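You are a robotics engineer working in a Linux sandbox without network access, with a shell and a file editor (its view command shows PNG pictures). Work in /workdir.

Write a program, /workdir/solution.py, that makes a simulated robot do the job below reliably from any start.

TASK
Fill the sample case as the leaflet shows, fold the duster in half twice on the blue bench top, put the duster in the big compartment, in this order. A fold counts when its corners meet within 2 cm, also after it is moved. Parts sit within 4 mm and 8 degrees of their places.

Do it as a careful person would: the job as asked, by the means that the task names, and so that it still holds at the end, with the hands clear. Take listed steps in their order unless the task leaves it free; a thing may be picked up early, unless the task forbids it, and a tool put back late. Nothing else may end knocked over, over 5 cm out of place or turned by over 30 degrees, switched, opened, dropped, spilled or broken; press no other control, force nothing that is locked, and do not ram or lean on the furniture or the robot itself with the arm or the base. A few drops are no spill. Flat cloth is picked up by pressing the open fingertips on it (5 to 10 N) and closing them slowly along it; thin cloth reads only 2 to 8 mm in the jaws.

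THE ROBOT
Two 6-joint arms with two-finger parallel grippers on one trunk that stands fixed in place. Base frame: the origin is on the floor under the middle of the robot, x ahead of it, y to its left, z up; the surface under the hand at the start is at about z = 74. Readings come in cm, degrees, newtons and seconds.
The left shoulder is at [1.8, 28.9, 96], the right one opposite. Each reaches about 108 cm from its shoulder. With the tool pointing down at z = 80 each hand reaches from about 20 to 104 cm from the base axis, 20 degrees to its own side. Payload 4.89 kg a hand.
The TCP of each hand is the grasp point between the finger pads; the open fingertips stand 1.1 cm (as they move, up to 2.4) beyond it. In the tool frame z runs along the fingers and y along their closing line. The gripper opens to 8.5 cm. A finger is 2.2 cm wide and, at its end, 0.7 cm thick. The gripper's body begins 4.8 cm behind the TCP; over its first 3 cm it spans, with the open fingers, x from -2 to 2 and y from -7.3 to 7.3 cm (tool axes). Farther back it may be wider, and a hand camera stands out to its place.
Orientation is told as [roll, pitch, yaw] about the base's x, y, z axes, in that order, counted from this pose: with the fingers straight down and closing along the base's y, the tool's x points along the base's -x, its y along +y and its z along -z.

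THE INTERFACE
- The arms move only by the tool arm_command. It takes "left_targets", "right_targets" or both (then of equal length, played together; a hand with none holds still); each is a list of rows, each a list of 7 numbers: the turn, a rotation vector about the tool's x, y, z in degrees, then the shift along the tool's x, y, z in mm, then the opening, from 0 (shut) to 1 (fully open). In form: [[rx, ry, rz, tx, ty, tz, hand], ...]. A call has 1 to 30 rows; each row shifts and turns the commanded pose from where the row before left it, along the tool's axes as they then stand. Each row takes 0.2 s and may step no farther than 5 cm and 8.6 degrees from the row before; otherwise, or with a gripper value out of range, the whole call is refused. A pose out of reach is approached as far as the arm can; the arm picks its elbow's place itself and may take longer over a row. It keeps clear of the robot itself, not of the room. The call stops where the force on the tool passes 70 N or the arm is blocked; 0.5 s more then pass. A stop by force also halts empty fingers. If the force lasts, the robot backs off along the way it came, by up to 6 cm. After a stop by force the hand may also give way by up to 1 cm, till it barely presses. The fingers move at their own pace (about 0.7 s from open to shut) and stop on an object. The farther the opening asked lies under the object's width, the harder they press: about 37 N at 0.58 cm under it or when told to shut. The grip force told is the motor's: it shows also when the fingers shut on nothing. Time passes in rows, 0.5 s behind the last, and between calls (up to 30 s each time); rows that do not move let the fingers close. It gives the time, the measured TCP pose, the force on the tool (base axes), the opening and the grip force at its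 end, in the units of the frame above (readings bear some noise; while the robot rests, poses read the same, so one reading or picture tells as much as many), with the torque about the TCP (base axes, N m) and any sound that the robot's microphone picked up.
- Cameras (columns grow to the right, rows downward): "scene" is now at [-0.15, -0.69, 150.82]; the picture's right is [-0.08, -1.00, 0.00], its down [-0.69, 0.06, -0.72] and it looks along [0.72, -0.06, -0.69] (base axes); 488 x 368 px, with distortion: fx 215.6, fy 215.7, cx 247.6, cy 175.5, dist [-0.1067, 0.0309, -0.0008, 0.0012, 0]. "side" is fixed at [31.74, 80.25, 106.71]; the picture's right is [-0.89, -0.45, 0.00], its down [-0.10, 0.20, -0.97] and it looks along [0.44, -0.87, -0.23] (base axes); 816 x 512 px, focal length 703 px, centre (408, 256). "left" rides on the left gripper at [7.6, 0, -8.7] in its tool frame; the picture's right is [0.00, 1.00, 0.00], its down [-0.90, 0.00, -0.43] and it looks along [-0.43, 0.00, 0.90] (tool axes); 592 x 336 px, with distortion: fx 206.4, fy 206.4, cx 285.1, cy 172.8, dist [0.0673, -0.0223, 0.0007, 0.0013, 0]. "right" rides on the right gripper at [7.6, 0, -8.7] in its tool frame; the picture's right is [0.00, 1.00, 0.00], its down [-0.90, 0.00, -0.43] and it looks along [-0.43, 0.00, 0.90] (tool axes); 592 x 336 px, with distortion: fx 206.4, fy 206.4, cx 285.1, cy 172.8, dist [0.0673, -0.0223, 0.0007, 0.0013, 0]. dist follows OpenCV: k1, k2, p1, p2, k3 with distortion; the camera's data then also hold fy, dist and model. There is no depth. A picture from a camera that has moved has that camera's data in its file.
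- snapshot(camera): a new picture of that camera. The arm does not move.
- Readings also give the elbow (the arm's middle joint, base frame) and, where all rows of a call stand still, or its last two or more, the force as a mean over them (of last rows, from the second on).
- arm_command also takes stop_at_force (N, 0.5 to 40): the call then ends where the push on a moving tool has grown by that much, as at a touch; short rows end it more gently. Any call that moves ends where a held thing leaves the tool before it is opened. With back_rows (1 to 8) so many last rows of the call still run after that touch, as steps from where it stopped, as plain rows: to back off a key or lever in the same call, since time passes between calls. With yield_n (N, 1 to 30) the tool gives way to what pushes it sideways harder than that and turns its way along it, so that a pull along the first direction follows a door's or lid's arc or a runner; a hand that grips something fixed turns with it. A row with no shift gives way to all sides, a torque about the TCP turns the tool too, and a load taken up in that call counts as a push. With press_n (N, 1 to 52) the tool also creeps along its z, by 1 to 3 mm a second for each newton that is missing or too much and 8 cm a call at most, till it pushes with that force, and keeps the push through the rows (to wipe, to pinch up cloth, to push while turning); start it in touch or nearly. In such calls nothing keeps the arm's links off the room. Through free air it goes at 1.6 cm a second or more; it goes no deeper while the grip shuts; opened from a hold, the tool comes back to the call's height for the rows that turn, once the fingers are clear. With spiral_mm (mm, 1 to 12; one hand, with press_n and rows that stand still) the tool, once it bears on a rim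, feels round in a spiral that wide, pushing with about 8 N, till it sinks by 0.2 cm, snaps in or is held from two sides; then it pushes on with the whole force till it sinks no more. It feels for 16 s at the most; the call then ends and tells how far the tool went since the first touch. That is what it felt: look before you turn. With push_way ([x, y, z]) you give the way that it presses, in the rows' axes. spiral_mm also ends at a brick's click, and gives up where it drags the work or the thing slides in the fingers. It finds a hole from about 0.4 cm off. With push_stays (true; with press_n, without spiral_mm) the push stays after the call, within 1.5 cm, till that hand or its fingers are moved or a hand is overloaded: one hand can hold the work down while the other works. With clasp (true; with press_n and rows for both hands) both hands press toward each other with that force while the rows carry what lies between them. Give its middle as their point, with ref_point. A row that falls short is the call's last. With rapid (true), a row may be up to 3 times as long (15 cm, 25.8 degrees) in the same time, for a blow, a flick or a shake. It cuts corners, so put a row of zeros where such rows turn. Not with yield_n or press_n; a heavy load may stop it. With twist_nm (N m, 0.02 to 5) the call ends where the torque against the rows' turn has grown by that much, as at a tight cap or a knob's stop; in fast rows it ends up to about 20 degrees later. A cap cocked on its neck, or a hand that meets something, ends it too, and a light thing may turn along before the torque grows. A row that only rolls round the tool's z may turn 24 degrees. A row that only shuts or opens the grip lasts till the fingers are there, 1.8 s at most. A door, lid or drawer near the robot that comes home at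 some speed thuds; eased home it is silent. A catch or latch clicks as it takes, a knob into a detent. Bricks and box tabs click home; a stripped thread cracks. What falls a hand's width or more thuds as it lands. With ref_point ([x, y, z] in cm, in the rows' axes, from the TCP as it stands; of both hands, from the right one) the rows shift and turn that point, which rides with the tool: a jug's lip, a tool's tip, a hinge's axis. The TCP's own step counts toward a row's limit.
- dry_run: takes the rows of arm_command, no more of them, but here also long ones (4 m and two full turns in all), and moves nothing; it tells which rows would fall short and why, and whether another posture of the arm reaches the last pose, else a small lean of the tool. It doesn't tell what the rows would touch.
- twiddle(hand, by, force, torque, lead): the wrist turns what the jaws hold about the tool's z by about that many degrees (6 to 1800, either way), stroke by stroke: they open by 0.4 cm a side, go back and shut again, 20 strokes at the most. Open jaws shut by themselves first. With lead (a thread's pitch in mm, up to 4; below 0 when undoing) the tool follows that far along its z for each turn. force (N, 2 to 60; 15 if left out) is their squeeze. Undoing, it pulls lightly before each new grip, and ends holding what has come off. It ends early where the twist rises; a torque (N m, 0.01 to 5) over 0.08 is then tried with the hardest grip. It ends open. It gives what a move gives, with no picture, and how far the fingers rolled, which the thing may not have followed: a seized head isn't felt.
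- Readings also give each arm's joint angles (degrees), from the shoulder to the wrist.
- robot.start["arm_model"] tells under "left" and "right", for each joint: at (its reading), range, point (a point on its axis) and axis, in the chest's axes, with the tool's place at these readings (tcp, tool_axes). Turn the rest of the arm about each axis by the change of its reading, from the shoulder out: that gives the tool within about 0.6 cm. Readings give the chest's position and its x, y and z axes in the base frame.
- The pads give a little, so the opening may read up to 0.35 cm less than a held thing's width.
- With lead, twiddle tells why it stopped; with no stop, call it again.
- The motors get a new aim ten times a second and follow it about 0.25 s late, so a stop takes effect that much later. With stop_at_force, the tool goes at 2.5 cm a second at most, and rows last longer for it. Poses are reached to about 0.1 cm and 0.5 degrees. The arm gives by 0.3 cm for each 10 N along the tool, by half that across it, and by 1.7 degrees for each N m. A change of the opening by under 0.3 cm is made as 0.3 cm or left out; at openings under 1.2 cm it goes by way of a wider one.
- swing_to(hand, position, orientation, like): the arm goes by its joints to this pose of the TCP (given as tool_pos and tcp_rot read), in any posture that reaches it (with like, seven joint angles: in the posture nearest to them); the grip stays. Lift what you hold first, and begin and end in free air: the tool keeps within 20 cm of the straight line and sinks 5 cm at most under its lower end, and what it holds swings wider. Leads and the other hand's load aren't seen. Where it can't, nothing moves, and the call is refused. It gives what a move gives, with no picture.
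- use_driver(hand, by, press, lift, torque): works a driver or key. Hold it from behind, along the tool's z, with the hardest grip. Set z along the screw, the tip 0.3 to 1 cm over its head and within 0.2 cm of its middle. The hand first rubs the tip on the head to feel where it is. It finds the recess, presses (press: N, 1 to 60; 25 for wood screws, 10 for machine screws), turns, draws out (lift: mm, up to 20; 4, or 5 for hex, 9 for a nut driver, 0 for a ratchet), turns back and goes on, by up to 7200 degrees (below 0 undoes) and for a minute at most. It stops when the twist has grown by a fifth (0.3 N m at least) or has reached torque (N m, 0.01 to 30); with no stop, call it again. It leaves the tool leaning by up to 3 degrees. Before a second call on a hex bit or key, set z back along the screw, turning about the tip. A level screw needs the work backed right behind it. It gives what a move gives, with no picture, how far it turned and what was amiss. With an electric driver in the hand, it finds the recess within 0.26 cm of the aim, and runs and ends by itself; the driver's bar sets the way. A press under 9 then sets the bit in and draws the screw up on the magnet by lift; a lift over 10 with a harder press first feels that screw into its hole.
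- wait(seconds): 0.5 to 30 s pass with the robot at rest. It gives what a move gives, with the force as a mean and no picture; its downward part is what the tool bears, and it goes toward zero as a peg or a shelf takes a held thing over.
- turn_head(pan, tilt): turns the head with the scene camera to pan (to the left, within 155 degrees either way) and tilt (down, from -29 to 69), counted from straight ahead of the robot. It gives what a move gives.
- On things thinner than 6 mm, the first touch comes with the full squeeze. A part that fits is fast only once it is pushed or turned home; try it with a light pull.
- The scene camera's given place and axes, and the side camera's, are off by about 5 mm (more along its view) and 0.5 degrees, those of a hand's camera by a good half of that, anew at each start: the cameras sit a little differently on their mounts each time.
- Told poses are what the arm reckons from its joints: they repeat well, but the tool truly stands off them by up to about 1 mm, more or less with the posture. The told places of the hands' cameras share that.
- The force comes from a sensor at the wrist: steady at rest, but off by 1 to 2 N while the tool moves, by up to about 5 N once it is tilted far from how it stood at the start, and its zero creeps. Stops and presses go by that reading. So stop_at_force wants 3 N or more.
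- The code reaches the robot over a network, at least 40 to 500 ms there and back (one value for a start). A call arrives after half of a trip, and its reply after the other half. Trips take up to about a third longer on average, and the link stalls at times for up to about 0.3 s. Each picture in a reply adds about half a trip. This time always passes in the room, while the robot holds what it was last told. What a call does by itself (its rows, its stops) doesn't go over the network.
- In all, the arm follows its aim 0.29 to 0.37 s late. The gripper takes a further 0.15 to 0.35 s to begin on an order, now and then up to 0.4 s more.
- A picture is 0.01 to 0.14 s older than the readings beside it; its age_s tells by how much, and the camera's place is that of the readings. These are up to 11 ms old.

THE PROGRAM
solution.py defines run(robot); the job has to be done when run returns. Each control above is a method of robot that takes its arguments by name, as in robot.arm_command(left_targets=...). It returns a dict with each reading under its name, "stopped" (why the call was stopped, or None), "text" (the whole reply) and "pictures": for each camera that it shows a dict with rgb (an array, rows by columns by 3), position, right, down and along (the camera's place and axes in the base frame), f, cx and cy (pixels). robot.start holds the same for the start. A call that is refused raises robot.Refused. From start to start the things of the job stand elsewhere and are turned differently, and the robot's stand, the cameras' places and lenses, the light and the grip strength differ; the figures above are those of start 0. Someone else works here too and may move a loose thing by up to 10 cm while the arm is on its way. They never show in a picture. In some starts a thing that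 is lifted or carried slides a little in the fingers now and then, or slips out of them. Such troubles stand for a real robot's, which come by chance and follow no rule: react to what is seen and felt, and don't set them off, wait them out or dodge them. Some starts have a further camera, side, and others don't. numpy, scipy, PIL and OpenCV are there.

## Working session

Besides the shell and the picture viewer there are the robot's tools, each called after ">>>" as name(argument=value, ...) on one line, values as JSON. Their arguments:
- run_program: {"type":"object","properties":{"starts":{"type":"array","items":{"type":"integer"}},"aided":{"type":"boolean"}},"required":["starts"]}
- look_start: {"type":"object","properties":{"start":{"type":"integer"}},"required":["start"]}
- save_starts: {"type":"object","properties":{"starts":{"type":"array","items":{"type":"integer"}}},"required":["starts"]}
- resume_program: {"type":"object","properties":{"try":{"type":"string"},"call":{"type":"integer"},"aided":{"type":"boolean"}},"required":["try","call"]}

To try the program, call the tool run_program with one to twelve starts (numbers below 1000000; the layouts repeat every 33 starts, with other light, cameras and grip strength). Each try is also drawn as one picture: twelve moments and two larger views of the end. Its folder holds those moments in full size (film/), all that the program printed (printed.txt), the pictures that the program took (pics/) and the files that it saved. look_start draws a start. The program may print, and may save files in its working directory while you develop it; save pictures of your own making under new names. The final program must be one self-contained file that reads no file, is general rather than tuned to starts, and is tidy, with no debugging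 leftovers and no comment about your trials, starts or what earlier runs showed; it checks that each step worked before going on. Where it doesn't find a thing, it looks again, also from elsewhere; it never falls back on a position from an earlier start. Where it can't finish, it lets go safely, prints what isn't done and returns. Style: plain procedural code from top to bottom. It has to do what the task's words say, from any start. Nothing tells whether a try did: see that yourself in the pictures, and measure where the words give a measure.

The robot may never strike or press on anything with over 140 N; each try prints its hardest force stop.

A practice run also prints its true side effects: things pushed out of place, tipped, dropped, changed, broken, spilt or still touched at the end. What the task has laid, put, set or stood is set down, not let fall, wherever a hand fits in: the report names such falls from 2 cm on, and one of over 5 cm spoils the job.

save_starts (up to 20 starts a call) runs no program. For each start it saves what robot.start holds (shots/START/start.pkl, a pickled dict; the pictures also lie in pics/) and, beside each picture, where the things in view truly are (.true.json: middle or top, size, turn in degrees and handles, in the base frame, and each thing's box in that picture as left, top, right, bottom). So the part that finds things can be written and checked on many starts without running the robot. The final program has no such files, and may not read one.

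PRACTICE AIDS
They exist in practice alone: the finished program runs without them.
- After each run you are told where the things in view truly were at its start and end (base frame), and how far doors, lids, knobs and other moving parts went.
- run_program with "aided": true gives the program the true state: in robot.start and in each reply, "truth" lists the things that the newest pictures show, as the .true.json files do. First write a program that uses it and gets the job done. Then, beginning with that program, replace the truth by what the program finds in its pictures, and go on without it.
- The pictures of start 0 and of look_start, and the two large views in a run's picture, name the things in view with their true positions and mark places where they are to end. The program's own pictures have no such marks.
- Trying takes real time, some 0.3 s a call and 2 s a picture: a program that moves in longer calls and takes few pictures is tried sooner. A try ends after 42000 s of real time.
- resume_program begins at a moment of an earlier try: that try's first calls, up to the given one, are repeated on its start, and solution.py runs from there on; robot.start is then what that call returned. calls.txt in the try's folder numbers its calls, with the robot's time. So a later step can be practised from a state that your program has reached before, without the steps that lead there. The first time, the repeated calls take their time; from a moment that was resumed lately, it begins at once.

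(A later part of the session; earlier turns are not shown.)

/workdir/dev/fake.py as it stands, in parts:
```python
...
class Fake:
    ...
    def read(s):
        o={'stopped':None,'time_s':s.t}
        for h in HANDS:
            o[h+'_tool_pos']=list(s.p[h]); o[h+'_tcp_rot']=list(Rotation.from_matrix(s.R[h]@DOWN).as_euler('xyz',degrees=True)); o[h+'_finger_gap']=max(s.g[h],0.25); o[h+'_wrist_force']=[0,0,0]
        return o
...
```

View /workdir/runs/025_start320/film.png

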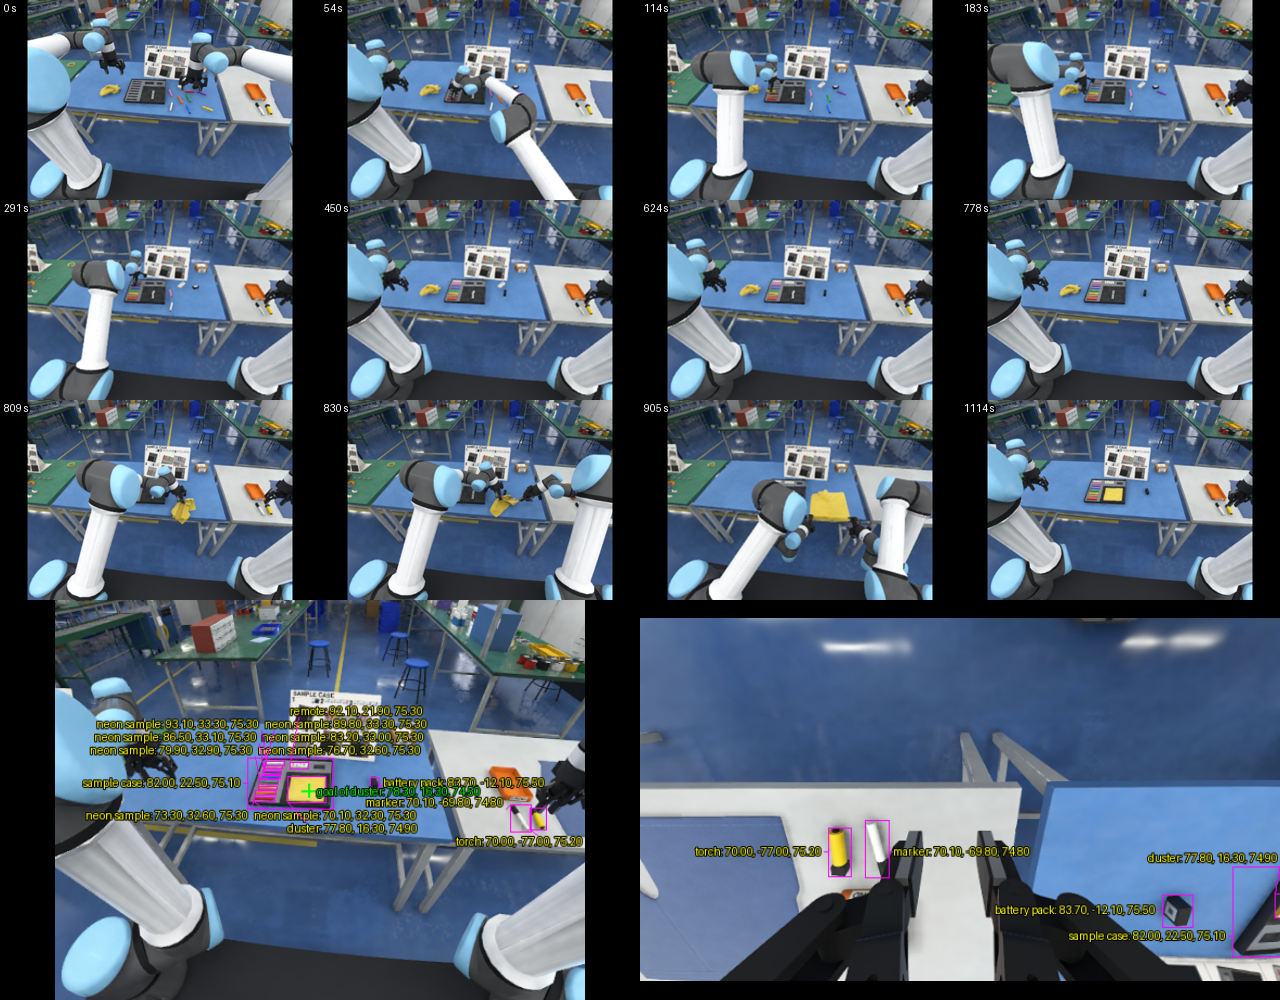

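```bash
cd /workdir && cat > pm.py <<'E'
import glob,cv2,numpy as np,sys
tiles=[]
for a in sys.argv[1:]:
    run,ns=a.split(':')
    for n in ns.split(','):
        f=glob.glob(f'runs/{run}/pics/{int(n):03d}_*.png')[0]
        im=cv2.resize(cv2.imread(f),(592,336)); cv2.putText(im,run[-3:]+' '+f.split('/')[-1],(5,20),0,0.6,(255,255,255),2); tiles.append(im)
while len(tiles)%3: tiles.append(0*tiles[0])
cv2.imwrite('tmp/a.png',np.vstack([np.hstack(tiles[i:i+3]) for i in range(0,len(tiles),3)]))
E
python3 pm.py 025_start320:251,254,269,279,283,286 025_start321:302,312,314,324,326,328; sed -n 245,290p runs/025_start320/calls.txt | awk '{printf "%s:%s%s ",$1,$2,substr($4,1,1)}'; echo; sed -n 295,335p runs/025_start321/calls.txt | awk '{printf "%s:%s%s ",$1,$2,substr($4,1,1)}'
```

```text
245:430.1a 246:434.5a 247:434.8s 248:438.0a 249:438.2s 250:442.4a 251:446.0a 252:446.2s 253:450.5a 254:452.8a 255:453.0s 256:455.9a 257:458.8a 258:459.0s 259:464.1a 260:464.3s 261:466.7a 262:468.9a 263:470.6a 264:471.7a 265:474.0a 266:475.1a 267:477.8a 268:478.0s 269:479.9a 270:481.5a 271:482.8a 272:484.1a 273:485.8a 274:487.9a 275:489.0a 276:490.7a 277:490.9s 278:494.2a 279:494.4s 280:497.7a 281:502.1a 282:502.3s 283:507.1a 284:510.7a 285:510.9s 286:515.0a 287:518.6a 288:518.8s 289:520.8a 290:521.0s 
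295:470.9s 296:474.3a 297:474.3s 298:476.6a 299:476.7s 300:479.1a 301:479.2s 302:481.6a 303:481.7s 304:484.2a 305:484.3s 306:486.5a 307:486.6s 308:489.1a 309:489.2s 310:491.7a 311:491.8s 312:494.7a 313:494.7s 314:497.0a 315:497.1s 316:499.4a 317:499.5s 318:501.7a 319:501.8s 320:504.2a 321:504.3s 322:507.4a 323:507.5s 324:509.8a 325:509.8s 326:512.2a 327:512.3s 328:515.5a 329:515.5s 330:518.7a 331:518.8s 332:522.0a 333:522.1s 334:524.5a 335:524.5s 
```

View /workdir/tmp/a.png

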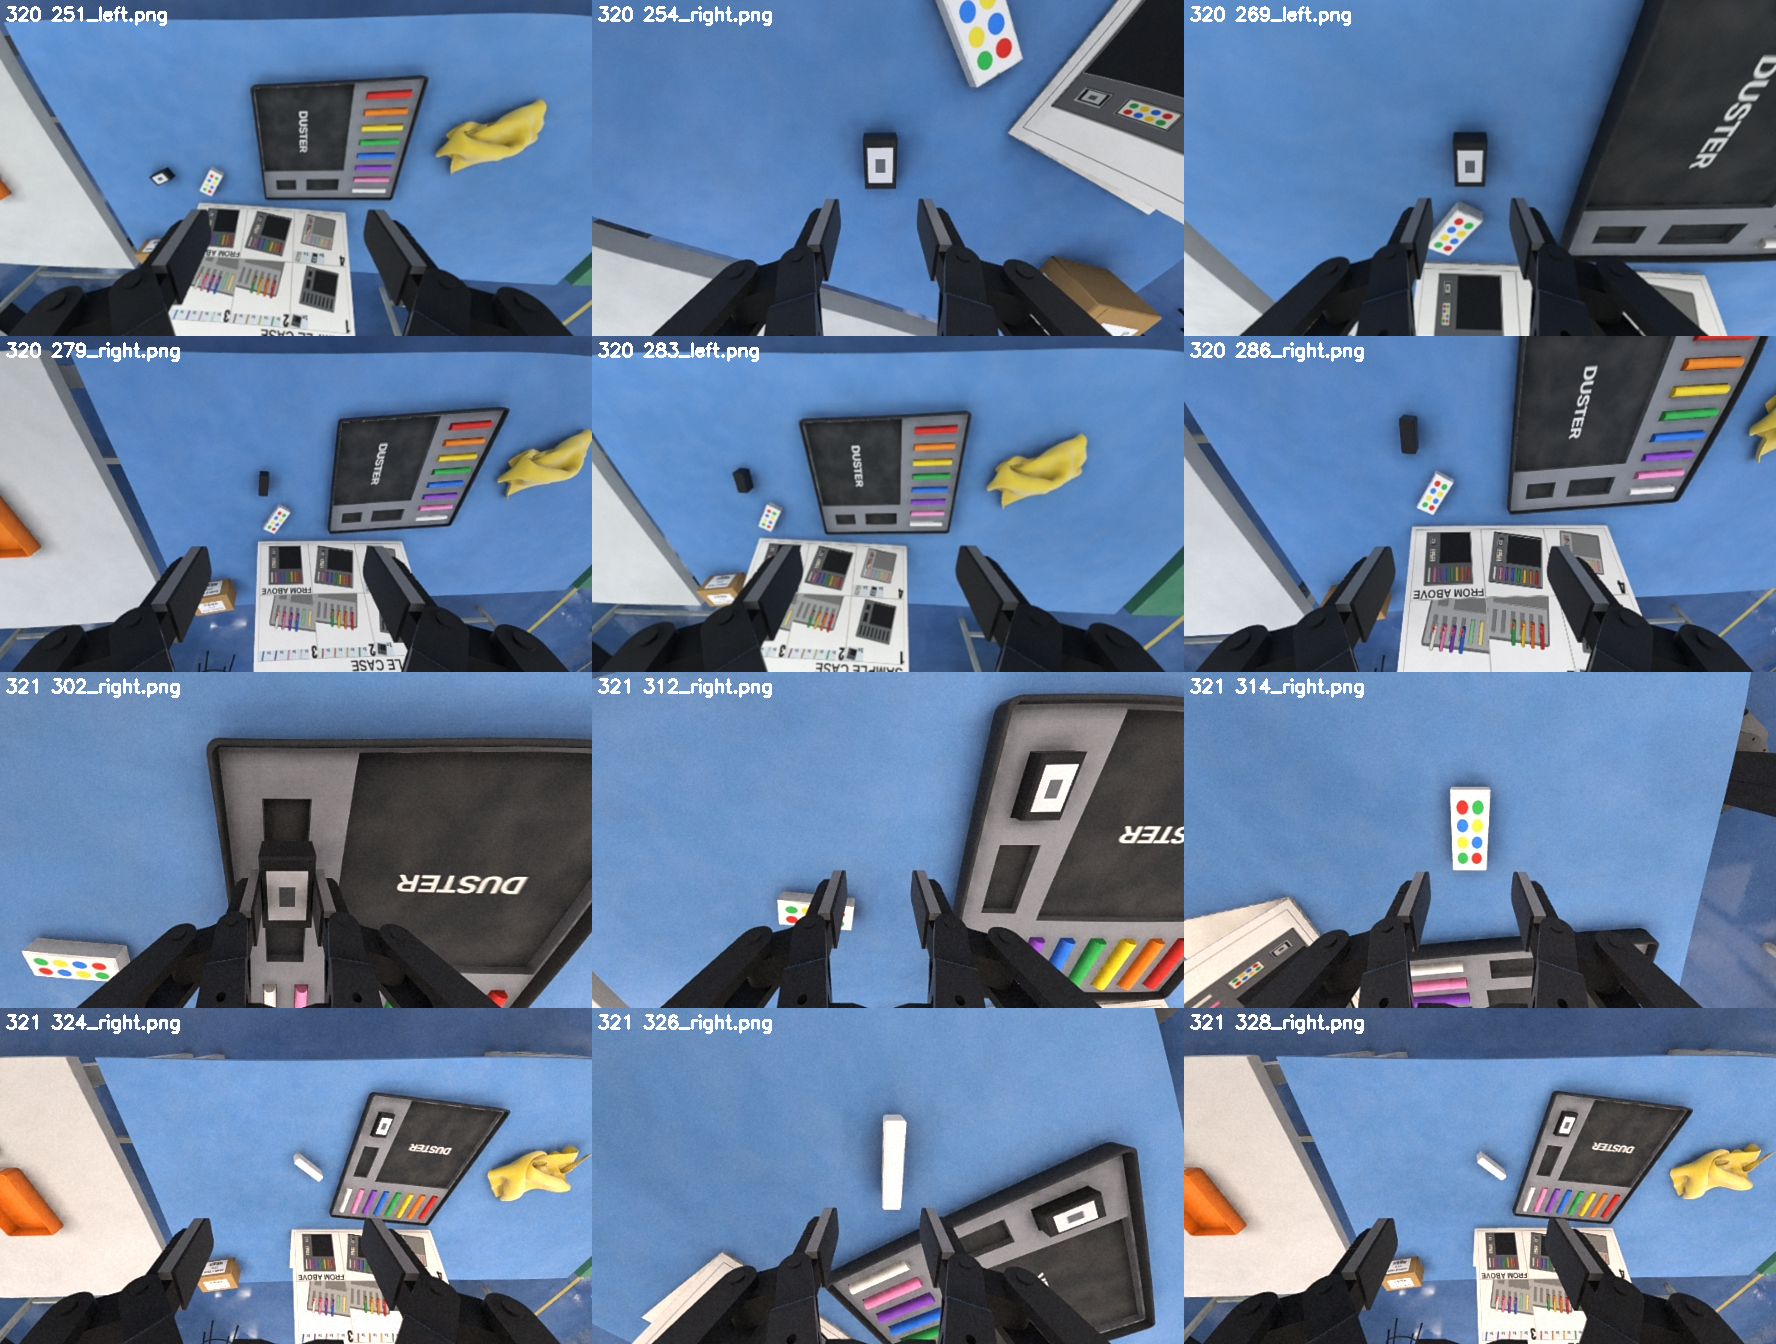

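```bash
cd /workdir && python3 - <<'E'
import glob,re
for f in sorted(glob.glob('runs/*/log.txt')):
    ls=open(f).read().splitlines()
    heads=[(i,l) for i,l in enumerate(ls) if re.match(r'(red|orange|yellow|green|blue|purple|pink|white|battery pack|remote) \[',l)]
    for i,l in enumerate(ls):
        if 'outcome lost' in l:
            a=[h for j,h in heads if j<i][-1:]; b=[h for j,h in heads if j>i][:1]
            print(f[5:-8],a and a[0].split('#')[0],'->',b and b[0].split('#')[0])
E
python3 - <<'E'
import cv2,numpy as np
im=cv2.imread('/workdir/runs/025_start321/pics/312_right.png')[...,::-1]
for n,(x,y) in dict(batt_side=(436,110),batt_top=(485,88),floor=(540,100),foam=(470,40),pocket=(420,210),rim=(392,100),bench=(300,100)).items(): print(n,im[y-2:y+3,x-2:x+3].mean((0,1)).round())
im=cv2.imread('/workdir/runs/025_start320/pics/286_right.png')[...,::-1]
for n,(x,y) in dict(batt=(225,100),floor=(370,100),foam=(380,165),pocket=(357,154),bench=(150,100)).items(): print(n,im[y-2:y+3,x-2:x+3].mean((0,1)).round())
E
ls dev; cat dev/wrap2.py; python3 - <<'E'
import re
for s,p in ((320,(269,279)),(321,(314,324))):
    import glob
    pics=sorted(int(f.split('/')[-1].split('_')[0]) for f in glob.glob(f'/workdir/runs/025_start{s}/pics/*.png') if '/000_' not in f)
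    calls=[l.split() for l in open(f'/workdir/runs/025_start{s}/calls.txt')]
    sn=[c for c in calls if c[-1]=='snapshot']
    print(s,[(q,sn[pics.index(q)][:2]) for q in p])
E
```

```text
009_start17 battery pack [84.0, -22.72, 74.0, 120.0, 0.0]  -> battery pack [91.24, 9.54, 75.3, 0.38, -0.04] 
009_start17 battery pack [86.0, 19.29, 74.0, 0.0, 0.0]  -> remote [93.14, -34.25, 74.0, 35.2, 0.02] 
009_start22 yellow [65.56, -15.94, 74.0, 17.72, -0.01]  -> yellow [79.82, -3.52, 75.3, 81.15, -0.02] 
009_start24 orange [74.0, -18.7, 74.0, 30.0, 0.0]  -> orange [94.63, 6.06, 75.3, 177.79, -0.02] 
009_start24 battery pack [70.0, -14.59, 74.0, 0.0, 0.0]  -> battery pack [77.71, -4.82, 75.3, 84.53, 0.0] 
009_start25 battery pack [70.0, 22.59, 74.0, 0.0, 0.0]  -> battery pack [70.52, 21.27, 74.0, 12.79, 0.0] 
009_start25 battery pack [70.0, 22.15, 74.0, 0.0, 0.0]  -> battery pack [111.12, -30.03, 73.99, 87.15, 0.0] 
018_start33 remote [72.0, -19.04, 74.0, 150.0, 0.0]  -> remote [72.76, 5.93, 75.3, 73.04, 0.11] 
018_start34 blue [67.63, -36.27, 74.0, 9.41, 0.01]  -> blue [69.05, -30.52, 74.0, 28.69, -0.0] 
018_start36 orange [70.34, -18.93, 74.0, 64.11, -0.0]  -> orange [83.18, -0.15, 75.3, 117.78, -0.0] 
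018_start36 blue [67.45, -30.61, 74.0, 153.92, -0.01]  -> blue [69.27, -28.46, 74.0, 155.52, 0.02] 
018_start38 remote [86.81, -18.23, 74.0, 139.56, 0.03]  -> remote [78.69, -7.37, 75.3, 6.28, 0.11] 
018_start44 remote [95.08, -27.3, 74.0, 87.33, -0.02]  -> remote [93.43, -25.56, 74.0, 83.85, 0.0] 
020_start100 white [98.97, -30.03, 74.0, 166.61, -0.01]  -> white [82.03, -17.56, 74.0, 23.75, -0.01] 
020_start125 remote [97.37, -30.18, 74.0, 175.54, -0.03]  -> remote [97.59, -30.25, 74.0, 175.77, -0.0] 
021_start132 blue [76.73, -41.94, 74.0, 10.59, -0.01]  -> blue [77.35, -32.79, 74.0, 26.29, -0.01] 
021_start153 red [71.69, -26.25, 74.0, 138.59, 0.02]  -> red [71.85, -25.71, 74.0, 156.15, 0.01] 
021_start160 remote [90.52, -12.76, 74.0, 27.3, -0.0]  -> remote [90.2, -12.99, 74.0, 29.21, -0.01] 
batt_side [30. 29. 29.]
batt_top [51. 48. 48.]
floor [67. 63. 61.]
foam [126. 121. 122.]
pocket [58. 55. 53.]
rim [38. 41. 49.]
bench [117. 157. 209.]
batt [40. 42. 46.]
floor [55. 57. 60.]
foam [130. 135. 146.]
pocket [52. 54. 57.]
bench [ 87. 133. 191.]
base0.py
cl0.py
cloth.py
cloth_v1.py
cloth_v2.py
cloth_v3.py
cloth_v4.py
cloth_v5.py
cloth_v6.py
cloth_v7.py
cloth_v8.py
clsee.py
clsee_v1.py
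clsee_v7.py
clsee_v8.py
const.py
const_v7.py
const_v8.py
core.py
core_v1.py
dbg.py
dbg_v7.py
e1.py
e2.py
e3.py
e4.py
e5.py
e6.py
fake.py
lay.py
m1.py
m2.py
m3.py
main.py
main_v6.py
main_v7.py
main_v8.py
off.py
p1.py
parts.py
parts_v5.py
parts_v6.py
see.py
see_v5.py
t1.py
t10.py
t11.py
t12.py
t13.py
t14.py
t15.py
t16.py
t17.py
t18.py
t19.py
t2.py
t20.py
t21.py
t22.py
t23.py
t24.py
t25.py
t26.py
t27.py
t28.py
t29.py
t3.py
t30.py
t31.py
t32.py
t33.py
t34.py
t35.py
t36.py
t37.py
t38.py
t39.py
t4.py
t40.py
t41.py
t42.py
t43.py
t5.py
t6.py
t7.py
t8.py
t9.py
t_kin.py
wrap.py
wrap2.py
wrap3.py
wrap4.py

def fit(outline, folds):
    log('== box', folds, *boxed(outline))
    C = tcorners() if duster() else np.zeros((4, 3))
    if folds: log('== fit', np.array(fold_measures(outline)), np.array([np.linalg.norm((C[a] - C[b])[:2]) for a, b in ((0, 1), (2, 3), (1, 2), (3, 0), (0, 2), (1, 3))]), np.ptp(C[:, 2]))
_run = run
def run(robot):
    LIMIT[:] = (520, 4500)
    try:
        _run(robot)
    except OutOfTime:
        log('out of time')

def fill_case():
    return []
320 [(269, ['232', '399.8']), (279, ['241', '419.6'])]
321 [(314, ['274', '442.2']), (324, ['283', '454.3'])]
```

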